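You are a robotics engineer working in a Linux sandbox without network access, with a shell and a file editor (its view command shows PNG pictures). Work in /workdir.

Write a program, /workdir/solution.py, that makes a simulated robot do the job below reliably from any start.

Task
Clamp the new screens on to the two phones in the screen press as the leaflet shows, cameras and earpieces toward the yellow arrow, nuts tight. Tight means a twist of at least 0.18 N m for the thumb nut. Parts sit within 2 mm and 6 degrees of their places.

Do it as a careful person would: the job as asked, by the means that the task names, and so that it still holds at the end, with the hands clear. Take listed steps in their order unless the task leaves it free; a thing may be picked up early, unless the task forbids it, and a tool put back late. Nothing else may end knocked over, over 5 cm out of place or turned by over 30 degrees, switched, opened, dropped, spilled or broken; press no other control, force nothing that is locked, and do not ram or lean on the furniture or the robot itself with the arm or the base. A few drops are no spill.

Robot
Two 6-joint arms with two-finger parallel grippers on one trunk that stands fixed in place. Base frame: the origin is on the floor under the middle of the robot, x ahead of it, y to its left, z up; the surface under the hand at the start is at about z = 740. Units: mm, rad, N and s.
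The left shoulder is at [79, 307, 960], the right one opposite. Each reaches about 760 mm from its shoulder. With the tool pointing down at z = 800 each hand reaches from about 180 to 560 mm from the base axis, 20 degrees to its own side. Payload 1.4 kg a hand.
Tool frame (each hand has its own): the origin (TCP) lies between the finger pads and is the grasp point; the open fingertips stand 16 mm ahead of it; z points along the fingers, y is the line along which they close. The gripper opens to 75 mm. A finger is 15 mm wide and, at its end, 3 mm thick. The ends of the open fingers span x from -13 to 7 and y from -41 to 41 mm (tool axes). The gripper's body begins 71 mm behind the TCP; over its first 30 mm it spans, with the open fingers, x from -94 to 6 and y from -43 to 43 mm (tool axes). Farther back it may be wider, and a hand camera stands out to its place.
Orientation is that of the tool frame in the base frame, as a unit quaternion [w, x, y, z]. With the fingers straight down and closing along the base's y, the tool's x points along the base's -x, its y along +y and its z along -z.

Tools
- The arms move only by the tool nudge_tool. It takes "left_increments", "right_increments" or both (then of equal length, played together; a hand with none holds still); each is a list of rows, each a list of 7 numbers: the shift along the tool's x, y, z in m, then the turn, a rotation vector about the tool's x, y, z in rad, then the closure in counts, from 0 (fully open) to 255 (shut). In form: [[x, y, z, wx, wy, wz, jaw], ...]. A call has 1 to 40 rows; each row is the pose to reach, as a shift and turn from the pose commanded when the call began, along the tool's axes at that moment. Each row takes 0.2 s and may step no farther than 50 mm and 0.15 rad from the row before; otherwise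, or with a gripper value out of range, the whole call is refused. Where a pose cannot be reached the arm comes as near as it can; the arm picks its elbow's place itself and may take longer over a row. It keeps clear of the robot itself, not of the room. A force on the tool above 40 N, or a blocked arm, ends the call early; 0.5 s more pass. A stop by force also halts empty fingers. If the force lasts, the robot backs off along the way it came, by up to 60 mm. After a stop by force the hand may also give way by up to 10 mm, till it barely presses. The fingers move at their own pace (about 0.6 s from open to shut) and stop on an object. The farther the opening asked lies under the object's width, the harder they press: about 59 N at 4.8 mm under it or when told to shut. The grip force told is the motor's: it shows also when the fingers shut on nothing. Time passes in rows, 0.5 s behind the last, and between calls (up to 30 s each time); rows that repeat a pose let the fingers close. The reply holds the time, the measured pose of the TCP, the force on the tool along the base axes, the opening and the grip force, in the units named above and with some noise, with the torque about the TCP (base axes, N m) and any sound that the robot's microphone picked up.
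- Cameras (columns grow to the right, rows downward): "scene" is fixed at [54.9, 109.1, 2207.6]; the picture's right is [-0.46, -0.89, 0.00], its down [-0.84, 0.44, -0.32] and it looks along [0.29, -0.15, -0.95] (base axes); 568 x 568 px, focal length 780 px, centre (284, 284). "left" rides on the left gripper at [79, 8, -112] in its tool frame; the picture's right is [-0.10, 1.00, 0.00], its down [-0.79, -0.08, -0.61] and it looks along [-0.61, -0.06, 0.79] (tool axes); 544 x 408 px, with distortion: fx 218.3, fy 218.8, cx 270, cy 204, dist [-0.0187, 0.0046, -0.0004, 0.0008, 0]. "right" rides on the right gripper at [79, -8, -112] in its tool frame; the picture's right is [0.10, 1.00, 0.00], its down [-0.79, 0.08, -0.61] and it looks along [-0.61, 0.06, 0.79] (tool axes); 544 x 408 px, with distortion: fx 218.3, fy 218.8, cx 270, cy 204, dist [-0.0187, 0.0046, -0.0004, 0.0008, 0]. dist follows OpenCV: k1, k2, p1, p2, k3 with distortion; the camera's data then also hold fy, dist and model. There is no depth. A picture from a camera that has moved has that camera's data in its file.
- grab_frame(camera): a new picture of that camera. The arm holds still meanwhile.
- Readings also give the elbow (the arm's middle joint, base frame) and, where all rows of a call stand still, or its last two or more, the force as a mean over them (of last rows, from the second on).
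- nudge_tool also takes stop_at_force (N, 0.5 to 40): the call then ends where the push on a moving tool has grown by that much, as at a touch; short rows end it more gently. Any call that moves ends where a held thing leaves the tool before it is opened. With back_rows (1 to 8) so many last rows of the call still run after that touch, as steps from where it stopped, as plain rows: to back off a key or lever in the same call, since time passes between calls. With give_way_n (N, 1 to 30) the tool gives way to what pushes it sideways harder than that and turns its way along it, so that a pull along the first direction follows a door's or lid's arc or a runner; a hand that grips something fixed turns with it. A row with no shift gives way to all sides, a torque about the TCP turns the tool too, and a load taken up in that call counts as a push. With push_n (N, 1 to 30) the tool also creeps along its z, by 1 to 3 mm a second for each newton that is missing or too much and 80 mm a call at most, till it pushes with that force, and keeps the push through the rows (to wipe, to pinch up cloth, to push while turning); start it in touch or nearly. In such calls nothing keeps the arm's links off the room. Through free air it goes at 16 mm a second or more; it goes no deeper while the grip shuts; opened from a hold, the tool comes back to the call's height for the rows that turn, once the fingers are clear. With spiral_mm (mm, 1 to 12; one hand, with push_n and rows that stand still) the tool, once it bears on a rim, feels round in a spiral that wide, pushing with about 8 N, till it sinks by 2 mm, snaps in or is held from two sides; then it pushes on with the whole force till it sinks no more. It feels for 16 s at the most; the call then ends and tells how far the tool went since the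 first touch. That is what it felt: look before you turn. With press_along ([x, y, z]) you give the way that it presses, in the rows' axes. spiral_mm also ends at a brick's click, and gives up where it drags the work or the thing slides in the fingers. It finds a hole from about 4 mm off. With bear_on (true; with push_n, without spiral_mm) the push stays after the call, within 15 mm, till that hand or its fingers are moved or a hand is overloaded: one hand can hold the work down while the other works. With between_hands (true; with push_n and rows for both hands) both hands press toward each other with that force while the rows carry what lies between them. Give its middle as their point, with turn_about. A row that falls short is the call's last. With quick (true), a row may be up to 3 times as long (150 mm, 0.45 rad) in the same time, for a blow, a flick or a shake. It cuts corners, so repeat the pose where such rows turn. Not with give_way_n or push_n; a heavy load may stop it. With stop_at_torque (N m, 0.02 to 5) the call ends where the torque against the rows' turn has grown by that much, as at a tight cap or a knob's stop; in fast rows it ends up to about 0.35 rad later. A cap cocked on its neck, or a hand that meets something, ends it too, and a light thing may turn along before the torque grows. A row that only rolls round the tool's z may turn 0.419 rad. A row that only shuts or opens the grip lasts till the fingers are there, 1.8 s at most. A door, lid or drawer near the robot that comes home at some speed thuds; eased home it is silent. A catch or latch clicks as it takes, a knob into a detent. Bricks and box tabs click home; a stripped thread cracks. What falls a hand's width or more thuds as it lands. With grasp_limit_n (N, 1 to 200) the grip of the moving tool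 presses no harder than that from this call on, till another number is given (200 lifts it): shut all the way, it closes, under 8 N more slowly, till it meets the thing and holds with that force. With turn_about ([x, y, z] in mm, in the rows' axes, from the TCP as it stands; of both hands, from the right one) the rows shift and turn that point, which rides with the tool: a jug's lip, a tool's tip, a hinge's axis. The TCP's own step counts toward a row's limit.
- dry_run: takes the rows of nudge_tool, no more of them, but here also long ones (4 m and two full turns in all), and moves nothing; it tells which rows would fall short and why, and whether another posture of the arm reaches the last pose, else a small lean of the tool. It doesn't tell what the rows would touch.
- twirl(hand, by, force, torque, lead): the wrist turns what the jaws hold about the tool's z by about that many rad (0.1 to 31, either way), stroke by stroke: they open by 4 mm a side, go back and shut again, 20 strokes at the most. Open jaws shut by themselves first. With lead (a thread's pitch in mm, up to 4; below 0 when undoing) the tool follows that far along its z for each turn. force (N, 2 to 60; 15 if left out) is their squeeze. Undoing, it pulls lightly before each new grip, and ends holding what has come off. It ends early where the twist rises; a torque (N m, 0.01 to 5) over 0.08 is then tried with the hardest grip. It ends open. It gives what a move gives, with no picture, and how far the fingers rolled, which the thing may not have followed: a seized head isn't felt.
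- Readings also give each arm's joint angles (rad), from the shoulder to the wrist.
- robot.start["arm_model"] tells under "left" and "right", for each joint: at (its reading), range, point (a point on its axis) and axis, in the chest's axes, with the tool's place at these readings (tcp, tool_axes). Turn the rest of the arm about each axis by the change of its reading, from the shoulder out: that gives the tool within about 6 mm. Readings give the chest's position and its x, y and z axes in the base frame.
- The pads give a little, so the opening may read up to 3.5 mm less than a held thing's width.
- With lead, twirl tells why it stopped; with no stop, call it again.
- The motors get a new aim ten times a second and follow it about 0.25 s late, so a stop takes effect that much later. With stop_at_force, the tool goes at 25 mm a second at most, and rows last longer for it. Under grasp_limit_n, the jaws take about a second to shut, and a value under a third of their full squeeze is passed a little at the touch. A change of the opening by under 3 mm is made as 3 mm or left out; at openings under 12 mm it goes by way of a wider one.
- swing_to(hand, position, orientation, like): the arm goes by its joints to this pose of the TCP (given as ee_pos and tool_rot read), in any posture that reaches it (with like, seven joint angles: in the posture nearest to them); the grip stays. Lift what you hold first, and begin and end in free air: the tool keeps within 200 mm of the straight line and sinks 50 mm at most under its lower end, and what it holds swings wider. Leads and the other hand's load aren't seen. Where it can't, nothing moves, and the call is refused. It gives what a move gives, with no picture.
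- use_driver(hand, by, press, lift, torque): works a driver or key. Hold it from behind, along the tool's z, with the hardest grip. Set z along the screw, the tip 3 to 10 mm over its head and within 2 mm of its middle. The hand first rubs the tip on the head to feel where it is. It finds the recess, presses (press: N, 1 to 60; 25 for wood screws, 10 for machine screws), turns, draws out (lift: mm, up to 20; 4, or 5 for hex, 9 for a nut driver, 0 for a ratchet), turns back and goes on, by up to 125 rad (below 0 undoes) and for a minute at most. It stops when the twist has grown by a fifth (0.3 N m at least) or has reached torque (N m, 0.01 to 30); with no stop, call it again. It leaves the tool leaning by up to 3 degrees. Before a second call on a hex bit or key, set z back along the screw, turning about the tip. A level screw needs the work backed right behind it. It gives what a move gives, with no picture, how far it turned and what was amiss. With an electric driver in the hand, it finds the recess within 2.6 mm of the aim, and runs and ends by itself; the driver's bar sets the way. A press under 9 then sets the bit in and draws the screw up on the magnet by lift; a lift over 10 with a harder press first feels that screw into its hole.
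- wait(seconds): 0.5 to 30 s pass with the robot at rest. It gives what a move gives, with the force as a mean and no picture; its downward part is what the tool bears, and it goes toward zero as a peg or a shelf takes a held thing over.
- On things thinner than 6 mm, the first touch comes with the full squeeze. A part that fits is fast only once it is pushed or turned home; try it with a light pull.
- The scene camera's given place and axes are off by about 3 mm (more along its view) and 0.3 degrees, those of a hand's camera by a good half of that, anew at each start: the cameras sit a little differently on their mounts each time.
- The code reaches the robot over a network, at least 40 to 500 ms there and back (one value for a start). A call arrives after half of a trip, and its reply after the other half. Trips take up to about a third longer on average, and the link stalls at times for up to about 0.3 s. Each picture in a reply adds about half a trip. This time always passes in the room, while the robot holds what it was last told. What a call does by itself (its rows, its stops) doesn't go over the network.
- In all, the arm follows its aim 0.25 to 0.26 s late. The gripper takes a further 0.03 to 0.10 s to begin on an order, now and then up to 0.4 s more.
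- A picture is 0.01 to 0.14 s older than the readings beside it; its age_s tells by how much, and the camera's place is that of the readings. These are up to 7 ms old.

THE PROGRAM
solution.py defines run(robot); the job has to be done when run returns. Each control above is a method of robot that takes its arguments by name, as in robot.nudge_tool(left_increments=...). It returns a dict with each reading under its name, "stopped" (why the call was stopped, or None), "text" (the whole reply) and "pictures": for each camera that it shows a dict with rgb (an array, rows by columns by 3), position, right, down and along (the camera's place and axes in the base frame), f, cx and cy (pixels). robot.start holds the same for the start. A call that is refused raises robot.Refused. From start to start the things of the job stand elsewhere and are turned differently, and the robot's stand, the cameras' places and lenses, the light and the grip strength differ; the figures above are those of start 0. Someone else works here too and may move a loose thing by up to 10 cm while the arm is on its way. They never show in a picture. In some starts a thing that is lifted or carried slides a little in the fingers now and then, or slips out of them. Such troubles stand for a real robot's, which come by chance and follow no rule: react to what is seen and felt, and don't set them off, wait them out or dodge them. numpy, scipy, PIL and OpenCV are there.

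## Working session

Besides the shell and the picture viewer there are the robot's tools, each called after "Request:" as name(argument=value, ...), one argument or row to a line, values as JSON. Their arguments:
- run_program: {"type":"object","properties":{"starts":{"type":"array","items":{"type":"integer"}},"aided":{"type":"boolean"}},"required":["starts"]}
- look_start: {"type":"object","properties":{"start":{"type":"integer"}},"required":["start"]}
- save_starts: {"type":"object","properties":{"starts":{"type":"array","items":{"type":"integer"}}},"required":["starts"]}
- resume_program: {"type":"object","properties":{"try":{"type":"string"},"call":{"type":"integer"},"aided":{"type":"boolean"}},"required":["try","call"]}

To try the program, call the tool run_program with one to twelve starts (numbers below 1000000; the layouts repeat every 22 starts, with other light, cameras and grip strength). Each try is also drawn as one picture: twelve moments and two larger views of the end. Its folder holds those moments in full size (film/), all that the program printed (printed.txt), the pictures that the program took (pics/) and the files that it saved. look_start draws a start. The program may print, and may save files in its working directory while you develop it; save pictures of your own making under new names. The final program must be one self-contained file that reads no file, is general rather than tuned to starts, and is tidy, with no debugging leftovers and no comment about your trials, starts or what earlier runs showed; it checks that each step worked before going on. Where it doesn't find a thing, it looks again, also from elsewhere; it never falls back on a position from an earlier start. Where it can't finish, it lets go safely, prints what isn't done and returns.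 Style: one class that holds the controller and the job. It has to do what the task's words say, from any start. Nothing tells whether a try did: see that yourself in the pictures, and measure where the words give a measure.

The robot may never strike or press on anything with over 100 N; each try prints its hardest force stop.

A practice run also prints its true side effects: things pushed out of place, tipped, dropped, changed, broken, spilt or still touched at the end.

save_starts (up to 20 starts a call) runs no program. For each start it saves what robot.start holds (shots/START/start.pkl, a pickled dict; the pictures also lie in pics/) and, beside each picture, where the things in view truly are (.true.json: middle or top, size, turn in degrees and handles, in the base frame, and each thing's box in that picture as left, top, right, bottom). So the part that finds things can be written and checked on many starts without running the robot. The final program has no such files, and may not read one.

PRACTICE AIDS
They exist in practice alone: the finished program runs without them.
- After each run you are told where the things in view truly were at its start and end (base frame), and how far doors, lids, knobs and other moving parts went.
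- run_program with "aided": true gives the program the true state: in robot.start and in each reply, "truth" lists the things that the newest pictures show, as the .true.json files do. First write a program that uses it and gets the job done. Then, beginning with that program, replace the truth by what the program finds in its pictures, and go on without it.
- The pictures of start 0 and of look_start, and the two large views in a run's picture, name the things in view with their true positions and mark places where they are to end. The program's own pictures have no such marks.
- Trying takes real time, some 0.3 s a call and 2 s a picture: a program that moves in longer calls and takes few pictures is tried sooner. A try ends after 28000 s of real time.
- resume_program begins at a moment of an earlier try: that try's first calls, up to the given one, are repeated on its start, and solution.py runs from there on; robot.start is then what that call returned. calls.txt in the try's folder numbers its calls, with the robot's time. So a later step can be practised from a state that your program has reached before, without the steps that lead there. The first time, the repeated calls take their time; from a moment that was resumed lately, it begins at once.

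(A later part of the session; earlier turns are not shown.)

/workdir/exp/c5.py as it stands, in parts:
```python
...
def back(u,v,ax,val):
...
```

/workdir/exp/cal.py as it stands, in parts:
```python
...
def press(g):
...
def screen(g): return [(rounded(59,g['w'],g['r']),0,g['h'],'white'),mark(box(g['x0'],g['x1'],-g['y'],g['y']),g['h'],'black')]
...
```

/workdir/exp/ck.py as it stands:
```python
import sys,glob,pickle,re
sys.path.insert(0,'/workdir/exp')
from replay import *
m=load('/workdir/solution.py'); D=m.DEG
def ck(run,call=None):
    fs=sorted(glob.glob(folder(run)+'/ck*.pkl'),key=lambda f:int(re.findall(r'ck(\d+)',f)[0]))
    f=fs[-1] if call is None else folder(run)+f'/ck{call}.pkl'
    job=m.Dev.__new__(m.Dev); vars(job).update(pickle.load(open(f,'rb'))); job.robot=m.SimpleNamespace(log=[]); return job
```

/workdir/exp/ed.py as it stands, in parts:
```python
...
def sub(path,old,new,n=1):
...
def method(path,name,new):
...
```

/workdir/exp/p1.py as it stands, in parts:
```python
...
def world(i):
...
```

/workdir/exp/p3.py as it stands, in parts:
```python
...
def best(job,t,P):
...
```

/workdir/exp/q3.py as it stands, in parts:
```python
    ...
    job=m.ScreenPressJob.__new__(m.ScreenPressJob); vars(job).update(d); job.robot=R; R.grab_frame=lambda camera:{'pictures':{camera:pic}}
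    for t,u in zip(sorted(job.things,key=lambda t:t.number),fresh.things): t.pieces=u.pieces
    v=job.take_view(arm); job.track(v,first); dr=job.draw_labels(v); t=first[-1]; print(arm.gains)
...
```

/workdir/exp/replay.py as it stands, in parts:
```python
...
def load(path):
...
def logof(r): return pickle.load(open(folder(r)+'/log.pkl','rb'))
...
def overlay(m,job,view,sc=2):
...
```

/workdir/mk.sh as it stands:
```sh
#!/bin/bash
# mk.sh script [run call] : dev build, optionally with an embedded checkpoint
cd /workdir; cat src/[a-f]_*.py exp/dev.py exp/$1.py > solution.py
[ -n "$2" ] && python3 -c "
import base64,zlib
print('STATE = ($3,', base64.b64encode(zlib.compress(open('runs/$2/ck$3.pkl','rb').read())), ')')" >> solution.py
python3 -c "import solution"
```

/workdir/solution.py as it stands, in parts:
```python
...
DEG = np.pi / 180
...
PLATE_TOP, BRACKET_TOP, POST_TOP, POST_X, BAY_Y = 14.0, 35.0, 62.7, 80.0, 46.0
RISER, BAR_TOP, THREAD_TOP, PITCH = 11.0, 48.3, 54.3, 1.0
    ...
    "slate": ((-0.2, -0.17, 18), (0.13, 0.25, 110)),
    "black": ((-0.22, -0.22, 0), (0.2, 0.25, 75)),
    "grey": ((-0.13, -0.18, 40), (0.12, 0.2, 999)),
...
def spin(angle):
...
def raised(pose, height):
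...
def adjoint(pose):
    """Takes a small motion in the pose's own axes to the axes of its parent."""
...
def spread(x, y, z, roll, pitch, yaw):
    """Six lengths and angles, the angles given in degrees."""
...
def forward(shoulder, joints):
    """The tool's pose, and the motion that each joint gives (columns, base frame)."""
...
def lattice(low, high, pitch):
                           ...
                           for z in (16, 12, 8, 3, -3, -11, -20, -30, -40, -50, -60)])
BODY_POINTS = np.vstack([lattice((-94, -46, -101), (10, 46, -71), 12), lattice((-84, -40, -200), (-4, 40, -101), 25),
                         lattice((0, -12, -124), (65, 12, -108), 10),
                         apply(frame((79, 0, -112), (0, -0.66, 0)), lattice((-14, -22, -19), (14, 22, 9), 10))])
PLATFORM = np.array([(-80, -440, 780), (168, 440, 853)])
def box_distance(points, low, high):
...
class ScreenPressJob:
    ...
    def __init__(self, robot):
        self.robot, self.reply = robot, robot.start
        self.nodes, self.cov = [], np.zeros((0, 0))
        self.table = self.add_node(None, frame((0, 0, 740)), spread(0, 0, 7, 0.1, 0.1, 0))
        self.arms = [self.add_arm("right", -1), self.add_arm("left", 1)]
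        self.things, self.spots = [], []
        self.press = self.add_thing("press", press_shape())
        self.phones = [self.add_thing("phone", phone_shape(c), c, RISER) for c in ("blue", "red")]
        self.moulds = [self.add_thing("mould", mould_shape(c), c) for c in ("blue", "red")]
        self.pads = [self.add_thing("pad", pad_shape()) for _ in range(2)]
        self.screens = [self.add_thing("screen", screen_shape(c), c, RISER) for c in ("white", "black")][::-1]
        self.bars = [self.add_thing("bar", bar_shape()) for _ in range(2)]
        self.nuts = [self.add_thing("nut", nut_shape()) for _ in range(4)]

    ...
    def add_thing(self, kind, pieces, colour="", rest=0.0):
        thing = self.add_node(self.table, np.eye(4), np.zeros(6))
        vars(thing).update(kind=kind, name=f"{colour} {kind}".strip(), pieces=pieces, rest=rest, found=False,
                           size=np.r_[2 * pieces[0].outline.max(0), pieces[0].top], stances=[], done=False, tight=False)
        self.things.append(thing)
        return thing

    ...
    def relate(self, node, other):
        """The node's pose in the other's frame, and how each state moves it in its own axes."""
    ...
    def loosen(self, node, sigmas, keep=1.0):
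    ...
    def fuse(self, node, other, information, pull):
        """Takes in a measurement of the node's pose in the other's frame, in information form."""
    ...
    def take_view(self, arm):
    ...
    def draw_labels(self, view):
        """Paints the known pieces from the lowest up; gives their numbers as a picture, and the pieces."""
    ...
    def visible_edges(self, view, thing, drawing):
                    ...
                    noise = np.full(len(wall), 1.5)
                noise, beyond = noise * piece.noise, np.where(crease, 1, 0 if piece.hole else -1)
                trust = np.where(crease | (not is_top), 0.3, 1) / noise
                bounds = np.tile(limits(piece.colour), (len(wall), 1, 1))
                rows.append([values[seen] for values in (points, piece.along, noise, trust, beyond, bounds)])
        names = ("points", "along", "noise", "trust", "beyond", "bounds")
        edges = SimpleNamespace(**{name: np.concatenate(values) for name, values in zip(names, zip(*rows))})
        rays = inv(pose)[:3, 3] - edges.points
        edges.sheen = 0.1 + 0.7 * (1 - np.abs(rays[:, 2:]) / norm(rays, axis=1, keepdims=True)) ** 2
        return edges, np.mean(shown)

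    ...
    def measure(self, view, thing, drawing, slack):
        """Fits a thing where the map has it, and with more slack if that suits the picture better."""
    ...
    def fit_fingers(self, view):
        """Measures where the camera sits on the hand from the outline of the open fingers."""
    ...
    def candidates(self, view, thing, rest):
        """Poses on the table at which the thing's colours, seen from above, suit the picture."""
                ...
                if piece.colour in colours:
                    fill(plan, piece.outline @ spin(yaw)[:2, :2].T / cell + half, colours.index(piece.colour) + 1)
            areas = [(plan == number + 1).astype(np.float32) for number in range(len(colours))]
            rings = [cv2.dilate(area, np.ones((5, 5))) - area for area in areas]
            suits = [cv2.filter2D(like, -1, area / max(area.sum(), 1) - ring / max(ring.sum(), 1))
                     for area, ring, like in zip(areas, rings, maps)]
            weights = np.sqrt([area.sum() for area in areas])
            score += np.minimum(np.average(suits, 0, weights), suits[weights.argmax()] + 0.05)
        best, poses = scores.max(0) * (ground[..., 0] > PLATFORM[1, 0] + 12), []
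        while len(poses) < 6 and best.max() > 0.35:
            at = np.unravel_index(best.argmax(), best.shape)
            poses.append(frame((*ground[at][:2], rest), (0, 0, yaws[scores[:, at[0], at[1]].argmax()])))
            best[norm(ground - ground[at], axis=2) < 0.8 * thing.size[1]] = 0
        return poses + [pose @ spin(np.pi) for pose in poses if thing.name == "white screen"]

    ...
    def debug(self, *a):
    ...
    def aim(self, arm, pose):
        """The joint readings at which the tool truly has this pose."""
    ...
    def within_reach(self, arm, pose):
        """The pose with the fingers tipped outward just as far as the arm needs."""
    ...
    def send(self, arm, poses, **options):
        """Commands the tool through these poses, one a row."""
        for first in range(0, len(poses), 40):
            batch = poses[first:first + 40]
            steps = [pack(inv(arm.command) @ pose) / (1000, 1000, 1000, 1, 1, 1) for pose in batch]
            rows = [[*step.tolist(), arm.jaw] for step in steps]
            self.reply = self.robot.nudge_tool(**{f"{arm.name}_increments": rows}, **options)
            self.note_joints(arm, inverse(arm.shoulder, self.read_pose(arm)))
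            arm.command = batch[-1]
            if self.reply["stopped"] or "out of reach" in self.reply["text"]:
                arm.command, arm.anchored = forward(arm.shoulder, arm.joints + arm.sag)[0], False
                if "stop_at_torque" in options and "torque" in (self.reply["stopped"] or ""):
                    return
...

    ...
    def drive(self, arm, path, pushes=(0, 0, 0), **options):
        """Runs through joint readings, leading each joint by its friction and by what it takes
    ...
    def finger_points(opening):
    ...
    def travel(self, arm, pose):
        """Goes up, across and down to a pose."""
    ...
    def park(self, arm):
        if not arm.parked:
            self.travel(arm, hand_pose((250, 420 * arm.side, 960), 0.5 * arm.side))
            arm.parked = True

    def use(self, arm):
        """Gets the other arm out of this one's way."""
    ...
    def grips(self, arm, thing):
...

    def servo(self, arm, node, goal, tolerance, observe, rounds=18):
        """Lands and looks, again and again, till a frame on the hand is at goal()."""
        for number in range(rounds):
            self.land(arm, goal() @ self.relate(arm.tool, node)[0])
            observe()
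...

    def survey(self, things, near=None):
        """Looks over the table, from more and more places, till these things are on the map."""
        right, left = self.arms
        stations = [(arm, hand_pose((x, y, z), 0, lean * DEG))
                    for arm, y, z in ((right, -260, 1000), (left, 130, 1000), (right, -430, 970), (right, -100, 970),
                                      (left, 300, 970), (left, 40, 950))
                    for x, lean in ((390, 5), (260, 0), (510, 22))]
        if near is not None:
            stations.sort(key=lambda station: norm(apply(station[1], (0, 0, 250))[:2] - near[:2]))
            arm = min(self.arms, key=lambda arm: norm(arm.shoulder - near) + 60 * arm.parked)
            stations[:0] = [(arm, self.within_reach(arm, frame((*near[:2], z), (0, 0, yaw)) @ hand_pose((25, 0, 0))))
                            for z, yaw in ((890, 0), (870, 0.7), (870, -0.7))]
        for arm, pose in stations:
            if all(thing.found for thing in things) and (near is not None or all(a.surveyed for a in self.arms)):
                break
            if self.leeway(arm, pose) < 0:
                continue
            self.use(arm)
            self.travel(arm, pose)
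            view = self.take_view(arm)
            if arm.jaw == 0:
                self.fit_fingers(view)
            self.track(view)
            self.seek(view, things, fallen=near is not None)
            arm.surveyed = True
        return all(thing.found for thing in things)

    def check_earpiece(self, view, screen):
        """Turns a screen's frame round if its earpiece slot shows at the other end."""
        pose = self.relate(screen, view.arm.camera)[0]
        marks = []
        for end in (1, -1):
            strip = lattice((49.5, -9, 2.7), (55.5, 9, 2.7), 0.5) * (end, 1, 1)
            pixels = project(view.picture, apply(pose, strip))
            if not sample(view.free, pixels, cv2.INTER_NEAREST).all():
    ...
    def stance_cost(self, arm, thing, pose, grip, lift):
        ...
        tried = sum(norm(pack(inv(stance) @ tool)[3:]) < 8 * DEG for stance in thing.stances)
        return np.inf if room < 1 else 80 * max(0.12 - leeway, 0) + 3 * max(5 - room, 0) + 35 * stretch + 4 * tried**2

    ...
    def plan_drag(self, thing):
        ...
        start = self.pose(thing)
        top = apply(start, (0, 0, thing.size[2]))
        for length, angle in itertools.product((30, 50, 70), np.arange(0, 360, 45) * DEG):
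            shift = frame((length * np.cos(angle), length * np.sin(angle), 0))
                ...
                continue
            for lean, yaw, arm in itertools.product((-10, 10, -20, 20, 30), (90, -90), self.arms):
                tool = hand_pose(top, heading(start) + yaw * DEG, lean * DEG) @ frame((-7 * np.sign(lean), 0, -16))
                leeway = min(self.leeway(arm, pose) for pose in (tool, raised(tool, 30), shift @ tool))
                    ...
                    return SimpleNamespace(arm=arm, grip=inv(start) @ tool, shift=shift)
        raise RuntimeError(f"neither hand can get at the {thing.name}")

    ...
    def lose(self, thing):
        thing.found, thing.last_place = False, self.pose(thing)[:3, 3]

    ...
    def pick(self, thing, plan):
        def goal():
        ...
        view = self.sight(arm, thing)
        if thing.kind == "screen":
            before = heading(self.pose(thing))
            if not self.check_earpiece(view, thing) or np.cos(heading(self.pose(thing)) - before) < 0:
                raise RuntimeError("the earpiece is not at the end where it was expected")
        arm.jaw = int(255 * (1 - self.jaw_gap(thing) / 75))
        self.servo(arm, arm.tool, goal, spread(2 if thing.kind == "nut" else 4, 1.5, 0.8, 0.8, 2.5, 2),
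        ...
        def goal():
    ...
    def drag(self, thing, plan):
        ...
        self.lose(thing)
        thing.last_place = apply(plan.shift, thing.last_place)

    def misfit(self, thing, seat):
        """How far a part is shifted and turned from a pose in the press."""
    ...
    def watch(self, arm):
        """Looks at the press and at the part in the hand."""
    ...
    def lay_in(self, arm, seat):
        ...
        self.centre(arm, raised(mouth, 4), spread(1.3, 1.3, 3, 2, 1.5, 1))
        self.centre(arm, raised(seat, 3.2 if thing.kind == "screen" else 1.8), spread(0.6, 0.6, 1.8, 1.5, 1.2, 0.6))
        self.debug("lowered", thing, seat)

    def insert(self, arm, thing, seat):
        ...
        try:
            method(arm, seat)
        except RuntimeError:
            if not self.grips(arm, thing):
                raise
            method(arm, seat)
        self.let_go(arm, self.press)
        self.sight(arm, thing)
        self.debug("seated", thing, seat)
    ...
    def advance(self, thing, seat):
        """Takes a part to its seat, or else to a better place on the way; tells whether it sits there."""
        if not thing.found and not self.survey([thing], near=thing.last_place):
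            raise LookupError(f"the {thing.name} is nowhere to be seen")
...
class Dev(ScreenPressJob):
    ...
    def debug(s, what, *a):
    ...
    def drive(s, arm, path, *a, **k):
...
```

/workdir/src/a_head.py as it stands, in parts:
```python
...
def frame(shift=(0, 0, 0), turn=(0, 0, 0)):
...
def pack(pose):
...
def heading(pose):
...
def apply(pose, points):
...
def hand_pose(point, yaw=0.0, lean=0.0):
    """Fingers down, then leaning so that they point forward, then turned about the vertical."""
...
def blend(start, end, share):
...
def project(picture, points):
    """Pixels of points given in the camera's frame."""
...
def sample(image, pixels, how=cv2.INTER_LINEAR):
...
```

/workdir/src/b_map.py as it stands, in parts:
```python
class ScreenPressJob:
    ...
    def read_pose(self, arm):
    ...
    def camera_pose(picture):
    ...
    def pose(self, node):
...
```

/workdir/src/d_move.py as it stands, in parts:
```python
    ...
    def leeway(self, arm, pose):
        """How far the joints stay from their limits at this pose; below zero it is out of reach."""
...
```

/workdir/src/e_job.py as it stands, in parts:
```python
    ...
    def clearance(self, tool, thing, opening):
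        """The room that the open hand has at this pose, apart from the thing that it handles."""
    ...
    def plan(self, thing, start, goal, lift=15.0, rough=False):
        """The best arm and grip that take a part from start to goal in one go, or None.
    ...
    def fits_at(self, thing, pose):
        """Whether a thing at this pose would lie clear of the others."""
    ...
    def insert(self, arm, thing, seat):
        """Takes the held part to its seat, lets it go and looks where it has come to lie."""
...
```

View /workdir/v/a.png

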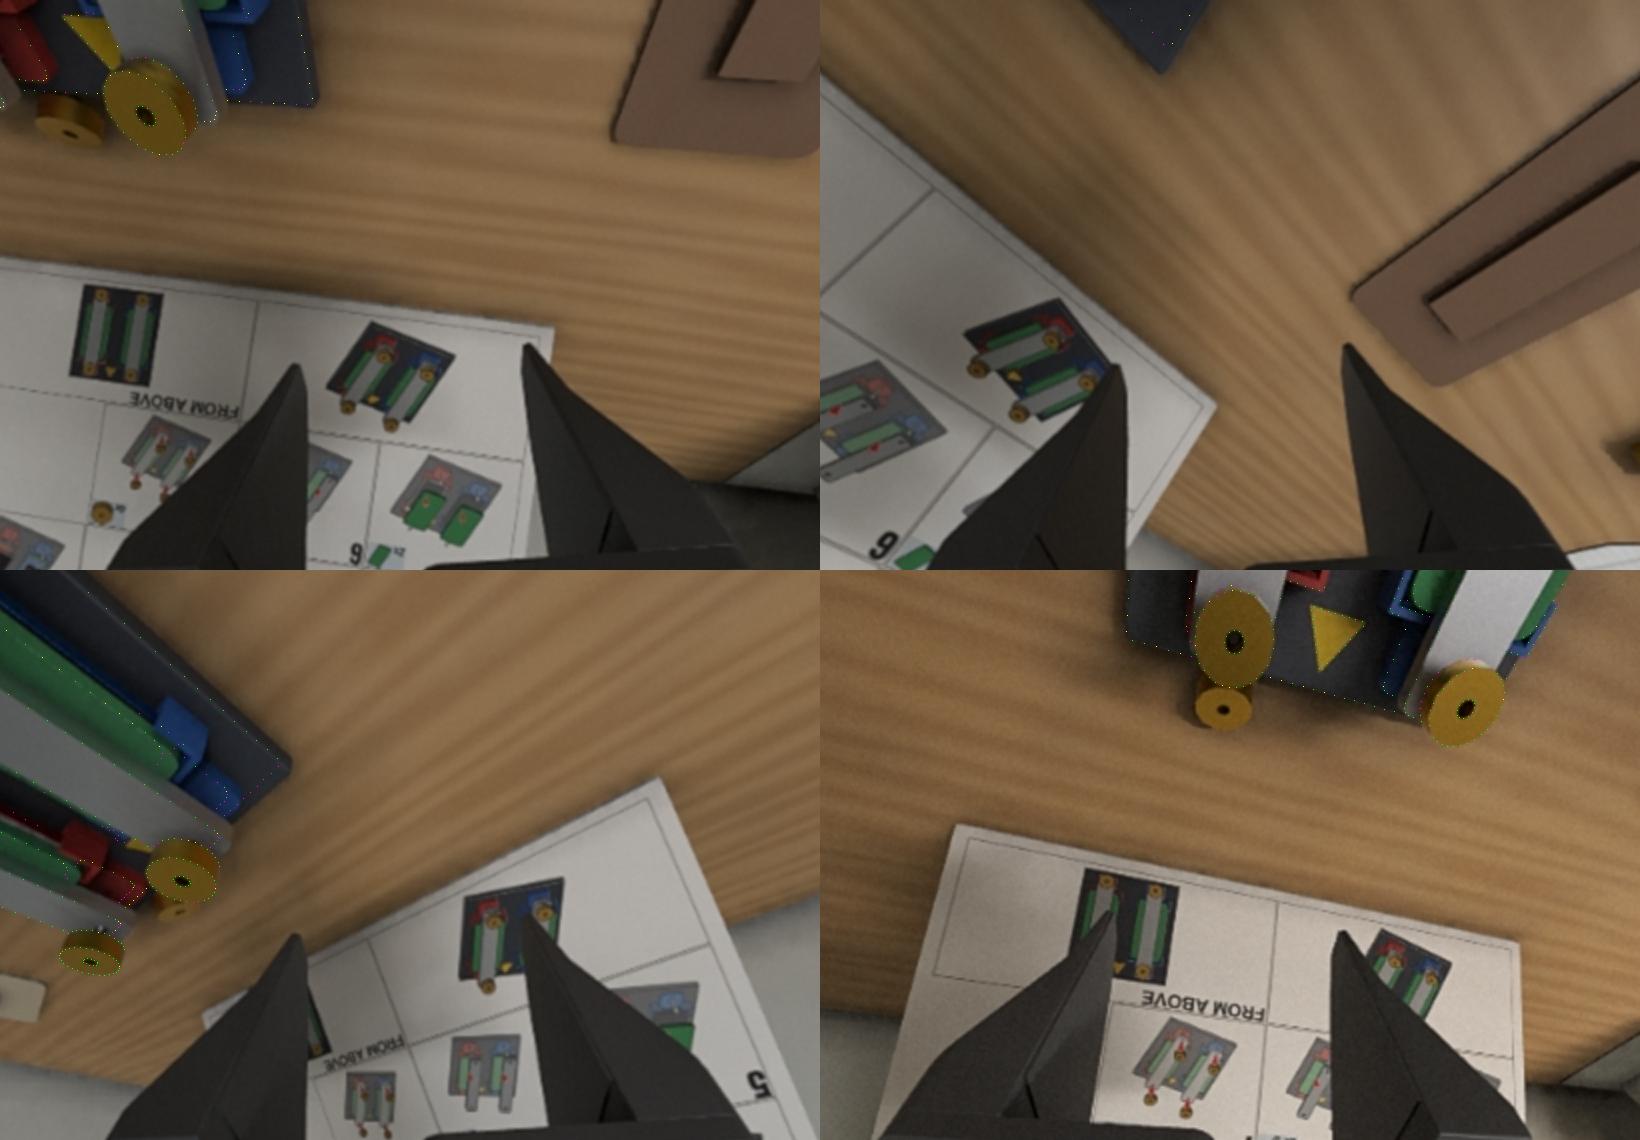

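```bash
cd /workdir && cat > /tmp/d4.py <<'E'
import sys,json,itertools; sys.path.insert(0,'/workdir/exp')
from ck import *
j=ck('026_start34'); 
for b in j.bars: print(j.pose(b)[:3,3],m.heading(j.pose(b))/D)
print(j.pose(j.press)[:3,3],m.heading(j.pose(j.press))/D,[ (a.errors/D).round(1) for a in j.arms])
t=min(j.bars,key=lambda b:j.pose(b)[0,3]); o=[b for b in j.bars if b is not t][0]; o.parent=j.press; o.local=m.frame((0,46,38.3))
start=j.pose(t); top=m.apply(start,(0,0,10))
for L in (30,50,70):
    sh=m.frame((L,0,0)); short=m.blend(start,sh@start,.7); p=j.plan(t,short,short,rough=True)
    print(L,j.fits_at(t,sh@start),p and (p.arm.name,p.lean/D,p.cost))
for lean,yaw,arm in itertools.product((-20,-10,0,10,20,30),(90,-90),j.arms):
    tool=m.hand_pose(top,m.heading(start)+yaw*D,lean*D)@m.frame((-7*np.sign(lean),0,-16))
    lw=j.leeway(arm,tool)
    if lw>0: print(lean,yaw,arm.name,round(lw,2),round(j.clearance(tool,t,75),1))
print([np.round(u['centre']).tolist() for u in json.load(open('/workdir/shots/12/pics/000_scene.true.json'))['things'] if 'bar' in u['name'] or 'screen press' in u['name']])
E
python3 /tmp/d4.py; cat /tmp/q1a.txt; ls /tmp/store; awk -F'[][]' '$2>=264 && $2<=275' runs/026_start29/dev.txt | grep -v cand | cut -c1-150
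```

```text
[ 188.2 -133.5  742.9] 83.63188153015794
[ 248.9 -151.8  742.2] 80.90419427356655
[ 387.3 -175.8  741.2] -12.690470335939358 [array([ 0.8, -0.2, -0.1,  0.8, -3. ,  1.9,  0. ,  0.6, -0.3,  3.1, -0. ,  0. ]), array([-1.1, -1.7,  1.8, -1.9,  0.3,  2.6,  0. ,  1.1, -0.5, -0.3, -0.8,  0. ])]
30 True None
50 True ('right', -5.0, np.float64(28.352055055472874))
70 True ('right', 5.0, np.float64(1.0))
-20 90 right 0.12 -44.4
-20 90 left 0.02 -44.4
-20 -90 right 0.72 0.0
-20 -90 left 0.16 0.0
-10 90 right 0.15 -44.0
-10 90 left 0.09 -44.0
-10 -90 right 0.59 -3.0
-10 -90 left 0.36 -3.0
0 90 right 0.03 -39.2
0 90 left 0.14 -39.2
0 -90 right 0.49 -2.8
0 -90 left 0.32 -2.8
10 90 left 0.09 -35.7
10 -90 right 0.4 -12.5
10 -90 left 0.27 -12.5
20 90 left 0.0 -24.0
20 -90 right 0.31 -29.1
20 -90 left 0.21 -29.1
30 -90 right 0.25 -42.9
30 -90 left 0.14 -42.9
[[392.0, -173.0, 772.0], [193.0, -131.0, 745.0], [254.0, -149.0, 745.0]]
020_start0.pkl
020_start17.pkl
021_start0.pkl
022_start0.pkl
023_start0.pkl
024_start0.pkl
026_start28.pkl
026_start34.pkl
026_start36.pkl
026_start42.pkl
[264]       see pre:0.83/1 bar:1.00/0 redmou:0.96/0 pad:1.00/0 blumou:0.94/0 pad:0.98/0 nut:0.97/0 
[264] SEATED bar [ 0.1 -0.1  0.3 -0.1  0.  -0.2] F [array([ 0.1,  0.8, -2. ]), array([ 1.3,  0.5, -0.3])]
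[264] DRAG bar [212.7 -48.1 729.8] [30.  0.]
[265]       drive r 14 want [399  42 143  40 185 419] miss [-1  0 -8  4  4 -5] sag [ 0 -6 -1 -2  4 -3]
[266]       see bar:1.00/1 
[267]       drive r 6 want [  67    5  127 -135    4   71] miss [-4 -8  5 -4  0 -8] sag [ 0 -6 -1 -2  4 -3]
[268]       drive r 10 want [  2  54   7 -52  -1   6] miss [-1 -5  2  3  0 -2] sag [ 0 -6 -1 -2  4 -3]
[269]       see  
[269]    servo tool [ 0.2  0.  -1.6 -0.1 -0.  -0. ] 0.8
[270]       drive r 13 want [ -64   67 -107   50   -7  -63] miss [ 6 -4 13  7 18 -9] sag [ 0 -4 -1 -3  4 -3]
[271]       drive r 1 want [0 0 0 0 0 0] miss [ 1  0 -4  4  3 -1] sag [ 0 -4 -1 -3  4 -3]
[272]       drive r 6 want [   0 -116  -33  149    0    0] miss [-4 -5  7 -6  1 -2] sag [ 0 -4 -1 -3  4 -3]
[273]       drive r 11 want [  15 -162 -200  240 -161 -119] miss [-3 -3  2 -3  3 -6] sag [ 0 -4 -1 -3  4 -3]
[274]       see pre:0.84/1 blumou:0.97/0 bar:1.00/0 redmou:0.81/0 pad:1.00/0 
[274] PICK bar right lean 0 cost 9 [-0.  0. 18.] at [225.9 -48.2 729.4]
[275]       drive r 24 want [  245   136   233  -363     7 -1087] miss [-2 -5  4 -7  7 -3] sag [ 0 -4 -1 -3  4 -3]
```

```bash
cd /workdir && python3 exp/q3.py 026_start42 174 | head -30; python3 exp/q3.py 026_start28 169 | head -36
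```

```text
[1.37 1.41 1.46]
[26.15 28.    2.7 ] -1 0.28 [0.06 0.15 0.94] [-0.06  0.12  0.95] -0.1
[-40.41  28.     2.7 ] -1 0.66 [-0.04  0.26  0.77] [-0.05  0.13  0.93] -0.9
[-55.95  26.76   2.7 ] -1 0.72 [-0.1   0.31  0.59] [-0.28  0.43  0.84] 1.0
[-58.74  22.58   2.7 ] -1 0.80 [0.02 0.32 0.7 ] [-0.49  0.54  0.91] -1.8
[-59.    15.49   2.7 ] -1 0.85 [-0.02  0.24  0.73] [-0.38  0.45  1.01] 1.7
[-59.     7.75   2.7 ] -1 0.68 [-0.09  0.17  0.7 ] [-0.62  0.77  0.79] 1.6
[-59.    0.    2.7] -1 0.77 [-0.02  0.3   0.64] [-0.59  0.59  0.86] 1.6
[-59.    -7.75   2.7 ] -1 0.75 [-0.02  0.14  0.73] [-0.55  0.6   0.86] 1.5
[-58.74 -22.58   2.7 ] -1 0.80 [-0.14  0.22  0.7 ] [-0.45  0.54  0.92] -1.8
[-21.4 -28.    2.7] -1 0.38 [0.15 0.14 0.64] [-0.07 -0.07  0.74] -0.4
[ -7.13 -28.     2.7 ] -1 0.08 [0.1  0.16 0.72] [0.06 0.11 0.75] -1.8
[  7.13 -28.     2.7 ] -1 0.16 [0.04 0.03 0.73] [-0.01 -0.09  0.75] 1.2
[ 59.   -11.62   2.7 ] -1 0.57 [-0.42  0.54  0.99] [-0.58  0.62  1.02] 1.3
[59.   -3.87  2.7 ] -1 0.61 [-0.45  0.52  1.02] [-0.5   0.6   1.06] -1.8
[59.   11.62  2.7 ] -1 0.71 [-0.42  0.53  1.01] [-0.58  0.59  1.08] -1.3
[1.16 1.17 1.25]
[-16.64  28.     2.7 ] -1 0.11 [-0.03  0.04  1.15] [-0.03  0.05  1.15] -1.8
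[-26.15  28.     2.7 ] -1 0.64 [-0.02  0.05  1.21] [-0.03  0.06  1.15] -1.8
[-35.66  28.     2.7 ] -1 0.54 [-0.02  0.04  1.2 ] [-0.03  0.05  1.16] -1.8
[-45.17  28.     2.7 ] -1 0.44 [-0.03  0.05  1.2 ] [-0.05  0.09  1.16] -1.8
[-59.    19.36   2.7 ] 1 0.25 [-0.03  0.04  1.15] [-0.05  0.1   1.14] -1.8
[-59.    11.62   2.7 ] 1 0.04 [-0.01  0.02  0.69] [-0.06  0.01  0.69] 0.0
[-59.    -7.75   2.7 ] 1 0.07 [-0.02  0.02  0.85] [-0.03  0.    0.85] -1.8
[-57.76 -24.95   2.7 ] 1 0.26 [-0.03  0.02  0.73] [-0.12  0.19  0.66] 1.3
[59.   -7.75  2.7 ] -1 0.35 [-0.31  0.44  1.11] [-0.34  0.47  1.13] 1.1
[59.    7.75  2.7 ] -1 0.28 [-0.29  0.43  1.13] [-0.32  0.47  1.14] -1.8
```

```bash
cd /workdir && cat > /tmp/d5.py <<'E'
import sys,json,itertools; sys.path.insert(0,'/workdir/exp')
from ck import *
from p1 import world
s,L=logof('026_start38'); j=world(16)
for k in (12,22,26):
    j.reply=L[k-1][2]; P=j.read_pose(j.arms[0]); b=m.apply(P,m.BODY_POINTS); print(P[:3,3],b[b[:,1].argmin()], (m.pack(P@np.linalg.inv(m.hand_pose((0,0,0))))[3:]/D).round())
# table edge from scene + right start pictures
for i in range(22):
    j=world(i); st=j.robot.start; z=j.table.local[2,3]; out=[]
    for cam in ('scene','right'):
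        p=st['pictures'][cam]; rgb=cv2.GaussianBlur(p['rgb'].astype(np.float32),(0,0),1); r,b=rgb[...,0]/(rgb[...,1]+1),rgb[...,2]/(rgb[...,1]+1)
        w=((r>1.17)&(r<1.75)&(b>.35)&(b<.76)&(rgb[...,1]>30)).astype(np.uint8)
        g=np.stack(np.meshgrid(np.arange(150,750,4.),np.arange(-900,0,4.),z),-1)[:,:,0]
        pts=m.apply(np.linalg.inv(j.camera_pose(p)),g); W=m.sample(w,m.project(p,pts),cv2.INTER_NEAREST)*(pts[...,2]>20)
        W=cv2.morphologyEx(W.astype(np.uint8),cv2.MORPH_OPEN,np.ones((3,3)))
        out.append([int(g[:,c,1][W[:,c]>0].min()) if W[:,c].any() else None for c in (30,60,90,120)])
    allp=np.vstack([m.apply(j.pose(t),p.points) for t in j.things for p in t.pieces]); print(i,'press y',j.press.local[1,3].round(),'rightmost',allp[allp[:,1].argmin(),:2].round(),'edge at x=270,390,510,630',*out)
E
python3 /tmp/d5.py
```

```text
[ 378.7 -344.8  986.6] [ 411.6 -417.4 1192.3] [  9. -15.   1.]
[ 387.2 -346.3  988.9] [ 340.3 -417.6 1174.2] [  9. -15.   1.]
[ 372.1 -346.7  985.7] [ 404.4 -417.5 1192.1] [  9. -15.   0.]
0 press y -148.0 rightmost [ 625. -501.] edge at x=270,390,510,630 [-580, -588, -592, -600] [-584, -588, -588, -588]
1 press y -222.0 rightmost [ 383. -551.] edge at x=270,390,510,630 [-668, -700, -660, -764] [-644, -684, -724, -764]
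2 press y -141.0 rightmost [ 502. -464.] edge at x=270,390,510,630 [-284, -324, -376, -496] [-572, -572, -572, -568]
3 press y -200.0 rightmost [ 450. -508.] edge at x=270,390,510,630 [-616, -92, -668, -692] [-636, -660, -688, -712]
4 press y -188.0 rightmost [ 470. -508.] edge at x=270,390,510,630 [-612, -588, -660, -684] [-624, -636, -652, -668]
5 press y -185.0 rightmost [ 475. -495.] edge at x=270,390,510,630 [-544, -296, -472, -664] [-600, -632, -660, -692]
6 press y -162.0 rightmost [ 438. -544.] edge at x=270,390,510,630 [-544, -348, -412, -652] [-596, -628, -636, -668]
7 press y -122.0 rightmost [ 182. -449.] edge at x=270,390,510,630 [-548, -564, -432, -608] [-524, -576, -592, -604]
8 press y -144.0 rightmost [ 500. -494.] edge at x=270,390,510,630 [-536, -564, -592, -620] [-540, -580, -620, -660]
9 press y -138.0 rightmost [ 213. -459.] edge at x=270,390,510,630 [-544, -360, -480, -608] [-544, -568, -600, -624]
10 press y -179.0 rightmost [ 532. -530.] edge at x=270,390,510,630 [-612, -632, -656, -676] [-608, -624, -628, -636]
11 press y -76.0 rightmost [ 491. -388.] edge at x=270,390,510,630 [-484, -464, -280, -528] [-288, -524, -520, -520]
12 press y -173.0 rightmost [ 487. -491.] edge at x=270,390,510,630 [-272, -616, -632, -648] [-580, -592, -608, -624]
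13 press y -101.0 rightmost [ 551. -473.] edge at x=270,390,510,630 [-528, -340, -380, -580] [-532, -544, -552, -392]
14 press y -128.0 rightmost [ 587. -452.] edge at x=270,390,510,630 [-568, -584, -596, -612] [-532, -560, -572, -580]
15 press y -49.0 rightmost [ 270. -361.] edge at x=270,390,510,630 [-480, -476, -280, -504] [-468, -484, -504, -520]
16 press y 45.0 rightmost [ 580. -369.] edge at x=270,390,510,630 [-400, -168, -376, -368] [-432, -412, -392, -320]
17 press y -99.0 rightmost [ 600. -442.] edge at x=270,390,510,630 [-488, -544, -560, -576] [-504, -540, -548, -556]
18 press y -213.0 rightmost [ 469. -595.] edge at x=270,390,510,630 [-464, -476, -688, -720] [-640, -672, -700, -732]
19 press y -84.0 rightmost [ 567. -437.] edge at x=270,390,510,630 [-508, -224, -516, -548] [-496, -524, -528, -532]
20 press y -39.0 rightmost [ 348. -432.] edge at x=270,390,510,630 [-460, -508, -488, -468] [-484, -516, -496, -472]
21 press y -105.0 rightmost [ 622. -430.] edge at x=270,390,510,630 [-528, -540, -556, -568] [-552, -564, -572, -408]
```

```bash
cd /workdir && cat > /tmp/e1.py <<'E'
import sys; sys.path.insert(0,'/workdir/exp')
from ed import *
sub('a','"black": ((-0.22, -0.22, 0), (0.2, 0.25, 75))','"black": ((-0.26, -0.22, 0), (0.2, 0.38, 75))')
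sub('b','self.things, self.spots = [], []','self.things, self.spots, self.wall = [], [], -380.0')
sub('b','found=False,\n','found=False, last=None,\n')
# sheen
sub('c','edges.sheen = 0.1 + 0.7 * (1 - np.abs(rays[:, 2:]) / norm(rays, axis=1, keepdims=True)) ** 2',
 'gloss = 0.3 if thing.kind in ("screen", "bar", "nut") and thing.known else 0.1\n        edges.sheen = gloss + (0.8 - gloss) * (1 - np.abs(rays[:, 2:]) / norm(rays, axis=1, keepdims=True)) ** 2')
sub('b','found=False, last=None,','found=False, known=False, last=None,')
method('c','track','''
    def regain(self, view, thing, slack):
        """Tries a thing farther along its length and, in the fingers, tipped; leaves it where it fits best."""
        local, trials = thing.local, []
        pitches = (0, -7, 7, -14, 14) if thing is view.arm.held else (0,)
        for shift, pitch in itertools.product((0, -6, 6, -12, 12, -18, 18), pitches):
            thing.local = local @ frame((shift, 0, 0), (0, pitch * DEG, 0))
            fit = self.measure(view, thing, self.draw_labels(view), slack)
            if fit is not None and fit.quality > 0.7 and fit.strain < 20 and fit.share > 0.4:
                fit.moved = True
                trials.append((fit, thing.local))
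        fit, thing.local = max(trials, key=lambda trial: trial[0].quality, default=(None, local))
        return fit

    def track(self, view, first=()):
        """Refits the known things that are in view, the given ones and the nearest ones first."""
        arm, drawing = view.arm, self.draw_labels(view)
        eye = self.pose(arm.tool)[:3, 3]
        others = sorted((thing for thing in self.things if thing.found and thing not in first),
                        key=lambda thing: norm(self.pose(thing)[:3, 3] - eye) - thing.size[:2].sum())
        for thing in [*first, *others]:
            if len(view.fits) >= len(first) + 5:
                break
            slack = spread(3, 0.6, 2, 2, 5, 1.5) if thing is arm.held else spread(4, 4, 0.3, 0.2, 0.2, 3)
            fit = self.measure(view, thing, drawing, slack)
            if fit is not None and fit.quality < 0.62 and thing in first and thing is not self.press and not thing.done:
                fit = self.regain(view, thing, slack) or fit
            if fit is None or fit.quality < 0.55 or fit.strain > 45 or (fit.moved and fit.share < 0.4):
                continue
            arm_in_doubt = thing is not arm.held and all(self.nodes[number] is arm.held for number in view.fits)
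            if fit.moved and arm_in_doubt:
                self.loosen(arm.tool, 2.5 * self.ARM_ERROR)
            elif fit.moved and thing.done and thing not in first:
                continue
            self.loosen(thing, slack if fit.moved and not thing.done else slack / 40)
            self.fuse(thing, arm.camera, fit.information, fit.pull)
            view.fits[thing.number] = fit
            if fit.moved or norm(fit.step[:3]) > 1:
                drawing = self.draw_labels(view)
''')
sub('c','best, poses = scores.max(0) * (ground[..., 0] > PLATFORM[1, 0] + 12), []',
 'best, poses = scores.max(0) * (np.abs(ground[..., :2]) > PLATFORM[1, :2] + 12).any(2), []')
method('c','taken','''
    def owner(self, view, drawing, point):
        """The known thing that the picture shows at this point over the table, if any."""
        labels, order = drawing
        pixel = project(view.picture, apply(self.relate(self.table, view.arm.camera)[0], [point]))
        number = sample(labels, pixel, cv2.INTER_NEAREST)[0]
        return order[number - 1][0] if number else None
''')
method('c','search','''
    def guesses(self, view, thing):
        """Sets of poses at which to try a thing, each with its spread, the likeliest first.
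        One that was lost may have stayed, been moved, or fallen on top of others and aslant."""
        def free(pose, stacked):
            owner = self.owner(view, drawing, apply(pose, thing.size * (0, 0, 1)))
            return owner is None or (stacked and owner.kind != thing.kind)

        drawing, lost, tilt = self.draw_labels(view), thing.last is not None, 2 if thing.kind == "nut" else 7
        if lost and free(thing.last, True):
            yield [thing.last], spread(2, 2, 1, 1, 1, 2)
        for rests in ((0, RISER), (24, 36, 48)) if lost else ((thing.rest,),):
            poses = [pose for rest in rests for pose in self.candidates(view, thing, rest) if free(pose, lost)]
            poses = [pose for pose in poses if pose[2, 3] <= RISER or not self.fits_at(thing, self.pose(self.table) @ pose)]
            yield poses, spread(6, 6, 5, tilt, tilt, 4) if lost else spread(6, 6, 0.3, 0.2, 0.2, 4)

    def search(self, view, thing):
        """Seeks a thing anywhere in a view, and puts it on the map if its outline fits."""
        def suppose(pose):
            thing.parent, thing.local, thing.found = self.table, pose, True
            self.loosen(thing, sigmas, keep=0)

        for poses, sigmas in self.guesses(view, thing):
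            trials = []
            for pose in poses:
                suppose(pose)
                fit = self.measure(view, thing, self.draw_labels(view), np.zeros(6))
                least = 0.76 if thing.kind == "nut" and thing.last is not None else 0.66
                if fit is not None and fit.share > 0.72 and fit.quality > least and fit.strain < 30:
                    trials.append((fit, pose))
                self.debug("candidate", thing, pose, fit)
            thing.found = False
            if trials:
                fit, pose = max(trials, key=lambda trial: trial[0].quality - trial[0].strain / 200)
                suppose(pose)
                self.loosen(thing, spread(150, 150, 0, 0, 0, 40))
                self.fuse(thing, view.arm.camera, fit.information, fit.pull)
                view.fits[thing.number], thing.known = fit, True
                return
''')
# motion
sub('d','''                arm.command, arm.anchored = forward(arm.shoulder, arm.joints + arm.sag)[0], False
''','''                for each in self.arms:
                    each.command, each.anchored = forward(each.shoulder, each.joints + each.sag)[0], False
''')
method('d','land','''
    def land(self, arm, pose, straight=0.0):
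        """Comes down on a pose slowly, and always from the same side, so that friction and play act alike.
        The last stretch, and straight mm more, is vertical."""
        height = self.pose(arm.tool)[2, 3] - pose[2, 3] - straight
        heights = [*np.arange(height - 6, 14, -8), 11, *np.linspace(11, -straight, 9 + int(straight / 1.4))]
        if straight and height < 2:
            heights.insert(0, 3)
        path = [self.aim(arm, raised(pose, straight + height)) + self.SIDESTEP * np.clip(height / 7 - 0.55, 0, 1)
                for height in heights]
        self.drive(arm, path)
        arm.sag = np.clip(arm.sag + 0.35 * np.clip(path[-1] - arm.joints, -0.015, 0.015), -0.02, 0.02)
''')
sub('d','def servo(self, arm, node, goal, tolerance, observe, rounds=18):','def servo(self, arm, node, goal, tolerance, observe, straight=0.0):')
sub('d','for number in range(rounds):\n            self.land(arm, goal() @ self.relate(arm.tool, node)[0])','for number in range(18):\n            self.land(arm, goal() @ self.relate(arm.tool, node)[0], straight)')
sub('d','''            self.travel(arm, hand_pose((250, 420 * arm.side, 960), 0.5 * arm.side))''',
'''            y = max(420 * arm.side, self.wall + 100)
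            self.travel(arm, hand_pose((250, y, 960), (y - arm.shoulder[1]) / 240))''')
# job
method('e','seek','''
    def seek(self, view, things):
        """Seeks the things in a view. The table, and so the room up to the wall on the right, reaches a little past each."""
        for thing in things:
            if not thing.found and (view.fits or thing is self.press):
                self.search(view, thing)
            if thing.found:
                margin = 280 if thing is self.press else 30
                self.wall = min(self.wall, apply(self.pose(thing), thing.pieces[0].points)[:, 1].min() - margin)
''')
method('e','survey','''
    def survey(self, things, near=None):
        """Looks over the table, from more and more places, till these things are on the map."""
        right, left = self.arms
        stations = [(arm, x, y, z, 0, lean * DEG)
                    for arm, y, z in ((right, -260, 1000), (left, 130, 1000), (right, -430, 970), (right, -100, 970),
                                      (left, 300, 970), (left, 40, 950))
                    for x, lean in ((390, 5), (260, 0), (510, 22))]
        if near is not None:
            stations.sort(key=lambda station: norm(station[1:3] - near[:2] + (250 * station[5], 0)))
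            arm = min(self.arms, key=lambda arm: norm(arm.shoulder - near) + 60 * arm.parked)
            stations[:0] = [(arm, max(near[0] + 25, 260), near[1], z, yaw, 0) for z, yaw in ((890, 0), (870, 0.7), (870, -0.7))]
        for arm, x, y, z, yaw, lean in stations:
            if all(thing.found for thing in things) and (near is not None or all(a.surveyed for a in self.arms)):
                break
            pose = self.within_reach(arm, hand_pose((x, max(y, self.wall + 100), z), yaw, lean))
            if self.leeway(arm, pose) < 0:
                continue
            self.use(arm)
            self.travel(arm, pose)
            view = self.take_view(arm)
            if arm.jaw == 0:
                self.fit_fingers(view)
            self.track(view)
            self.seek(view, things)
            arm.surveyed = True
        return all(thing.found for thing in things)

    def turn_round(self, thing):
        """Swaps the ends of a thing's frame."""
        change = np.eye(len(self.cov))
        change[thing.states, thing.states] = adjoint(spin(np.pi))
        thing.local, self.cov = thing.local @ spin(np.pi), change @ self.cov @ change.T
''')
method('e','check_earpiece','''
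    def earpiece_ahead(self, view, screen):
        """How much more clearly the earpiece slot shows at a screen's front end than at its back."""
        pose = self.relate(screen, view.arm.camera)[0]
        marks = []
        for end in (1, -1):
            slot, beside = (project(view.picture, apply(pose, lattice((51, y, 2.7), (54, y + 8, 2.7), 0.5) * (end, end, 1)))
                            for y in (-6, -21))
            if not sample(view.free, np.r_[slot, beside], cv2.INTER_NEAREST).all():
                return 0.0
            marks.append(np.log((sample(view.light, slot).mean() + 0.003) / (sample(view.light, beside).mean() + 0.003)))
        self.debug("earpiece", marks)
        return (marks[0] - marks[1]) * (1 if screen.name == "black screen" else -1)
''')
sub('e','''            if thing.found:
                margin''','''                if thing.found and thing.name == "black screen":
                    expected = 0 if thing.last is None else heading(thing.last)
                    if self.earpiece_ahead(view, thing) + 0.25 * np.cos(heading(thing.local) - expected) < 0:
                        self.turn_round(thing)
            if thing.found:
                margin''')
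sub('e','''        if thing.kind == "screen":
            before = heading(self.pose(thing))
            if not self.check_earpiece(view, thing) or np.cos(heading(self.pose(thing)) - before) < 0:
                raise RuntimeError("the earpiece is not at the end where it was expected")
''','''        if thing.kind == "screen" and self.earpiece_ahead(view, thing) < -0.25:
            self.turn_round(thing)
            raise RuntimeError("the earpiece is at the other end")
''')
sub('e','thing.found, thing.last_place = False, self.pose(thing)[:3, 3]','thing.found, thing.known, thing.last = False, False, self.relate(thing, self.table)[0]')
sub('e','thing.last_place = apply(plan.shift, thing.last_place)','thing.last = plan.shift @ thing.last')
sub('f','near=thing.last_place','near=apply(self.pose(self.table), thing.last[:3, 3])')
method('e','clearance','''
    def room(self, points, thing):
        """The least distance, if it is small, from these points to anything but this thing."""
        room = box_distance(points, *PLATFORM).min() - 8
        for other in self.things:
            if other.found and other is not thing:
                local = apply(inv(self.pose(other)), points)
                local = local[(np.abs(local[:, :2]) < other.size[:2] / 2 + 27).all(1) & (local[:, 2] < POST_TOP + 12)]
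                for piece in other.pieces if len(local) else ():
                    low, high = (*piece.outline.min(0), piece.bottom), (*piece.outline.max(0), piece.top)
                    room = min(room, box_distance(local, low, high).min())
        return room

    def clearance(self, tool, thing, opening):
        """The room that the open hand has at this pose, apart from the thing that it handles.
        A nut is so small that the camera's line of sight to it needs room as well."""
        fingers, body = apply(raised(tool, 6), self.finger_points(opening)), apply(tool, BODY_POINTS)
        if thing.kind == "nut":
            sights = [np.linspace(tool[:3, 3] - (0, 0, 3), apply(raised(tool, up), CAMERA), 30) for up in (0, 45)]
            fingers = np.vstack([fingers, *sights])
        points, margins = np.r_[fingers, body], np.r_[np.zeros(len(fingers)), np.full(len(body), 6)]
        room = min(box_distance(points, *PLATFORM).min() - 8, body[:, 2].min() - self.pose(self.table)[2, 3] - 6)
        for other in self.things:
            if other.found and other is not thing:
                local = apply(inv(self.pose(other)), points)
                near = (np.abs(local[:, :2]) < other.size[:2] / 2 + 27).all(1) & (local[:, 2] < POST_TOP + 12)
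                for piece in other.pieces if near.any() else ():
                    low, high = (*piece.outline.min(0), piece.bottom), (*piece.outline.max(0), piece.top)
                    room = min(room, (box_distance(local[near], low, high) - margins[near]).min())
        return room
''')
method('e','room','')
sub('e','np.linspace(tool[:3, 3] - (0, 0, 3),','np.linspace(apply(tool, (0, 0, 14)) + (0, 0, 9),')
sub('a','apply(frame((79, 0, -112), (0, -0.66, 0))','apply(frame(CAMERA, (0, -0.66, 0))')
sub('a','BODY_POINTS = np.vstack','CAMERA = (79, 0, -112)\nBODY_POINTS = np.vstack')
sub('e','''        return np.inf if room < 1 else 80 * max(0.12 - leeway, 0) + 3 * max(5 - room, 0) + 35 * stretch + 4 * tried**2''',
'''        outside = max(self.wall - apply(tool, BODY_POINTS)[:, 1].min(), 0)
        cost = 80 * max(0.12 - leeway, 0) + 3 * max(5 - room, 0) + 35 * stretch + 4 * tried**2 + outside
        return cost if room > 1 else np.inf''')
sub('e','''        top = apply(start, (0, 0, thing.size[2]))
''','')
sub('e','''            for lean, yaw, arm in itertools.product((-10, 10, -20, 20, 30), (90, -90), self.arms):
''','''            for aside, lean, yaw, arm in itertools.product((0, 0.25, -0.25), (-10, 10, -20, 20, -30, 30), (90, -90), self.arms):
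                top = apply(start, thing.size * (0, aside, 1))
''')
sub('e','raise RuntimeError(f"neither hand can get at','raise LookupError(f"neither hand can get at')
method('e','centre','''
    def centre(self, arm, place, tolerance, straight=0.0):
        """Brings the held part to a pose in the press, which may lie straight mm deep in a pocket."""
        def observe():
            self.watch(arm)
            if straight and self.misfit(arm.held, place)[2] > 0.6 * straight:
                raise RuntimeError(f"the {arm.held.name} has caught on the mould")

        self.servo(arm, arm.held, lambda: self.pose(self.press) @ place, tolerance, observe, straight)
''')
sub('e','''        self.centre(arm, raised(seat, 3.2 if thing.kind == "screen" else 1.8), spread(0.6, 0.6, 1.8, 1.5, 1.2, 0.6))
''','''        gap, straight = {"screen": (3.2, 0), "phone": (1.8, 11)}.get(thing.kind, (1.8, 0))
        self.centre(arm, raised(seat, gap), spread(0.6, 0.6, 1.8, 1.5, 1.2, 0.6), straight)
''')
sub('e','''        try:
            method(arm, seat)
        except RuntimeError:
            if not self.grips(arm, thing):
                raise
            method(arm, seat)
''','''        for tries_left in (2, 1, 0):
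            try:
                method(arm, seat)
                break
            except RuntimeError as error:
                self.debug("HITCH", error)
                if not tries_left or not self.grips(arm, thing):
                    raise
''')
E
python3 /tmp/e1.py && ./mk.sh x5 && sed -i 's/t.pieces=u.pieces/t.pieces=u.pieces; t.known=True; t.done=getattr(t,"done",False)/' exp/q2.py exp/q3.py && cp solution.py /tmp/new.py && time python3 exp/q2.py screen | grep -v "^("
```

```text
low 026_start28 183 black screen 0.61
low 026_start42 167 black screen 0.57
low 026_start42 174 black screen 0.63
white screen 62 [0.96 0.98 1.   1.  ]
press 57 [0.   0.   0.   0.93]
black screen 55 [0.57 0.73 0.9  0.97]
real	0m12.849s
user	0m12.316s
sys	0m0.304s
```

```bash
cd /workdir && cat >> exp/q3.py <<'E'
    im=overlay(m,job,v,4); cv2.imwrite('/workdir/v/a.png',(255*(im[:1100,500:1700,::-1]/255)**.55).astype(np.uint8))
E
python3 exp/q3.py 026_start42 167 | head -30
```

```text
[1.37 1.41 1.46]
[55.95 26.76  2.7 ] -1 0.69 [-0.09  0.16  0.92] [-0.61  0.65  0.93] -1.2
[-59.    15.49   2.7 ] -1 0.31 [0.07 0.29 0.74] [-0.35  0.36  0.7 ] -1.8
[-40.41 -28.     2.7 ] -1 0.14 [0.13 0.25 0.67] [-0.1  -0.03  0.67] 0.2
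[-16.64 -28.     2.7 ] -1 0.29 [0.02 0.12 0.63] [-0.08  0.03  0.72] 0.2
[ 21.4 -28.    2.7] -1 0.21 [0.13 0.02 0.75] [ 0.01 -0.13  0.71] 0.4
```

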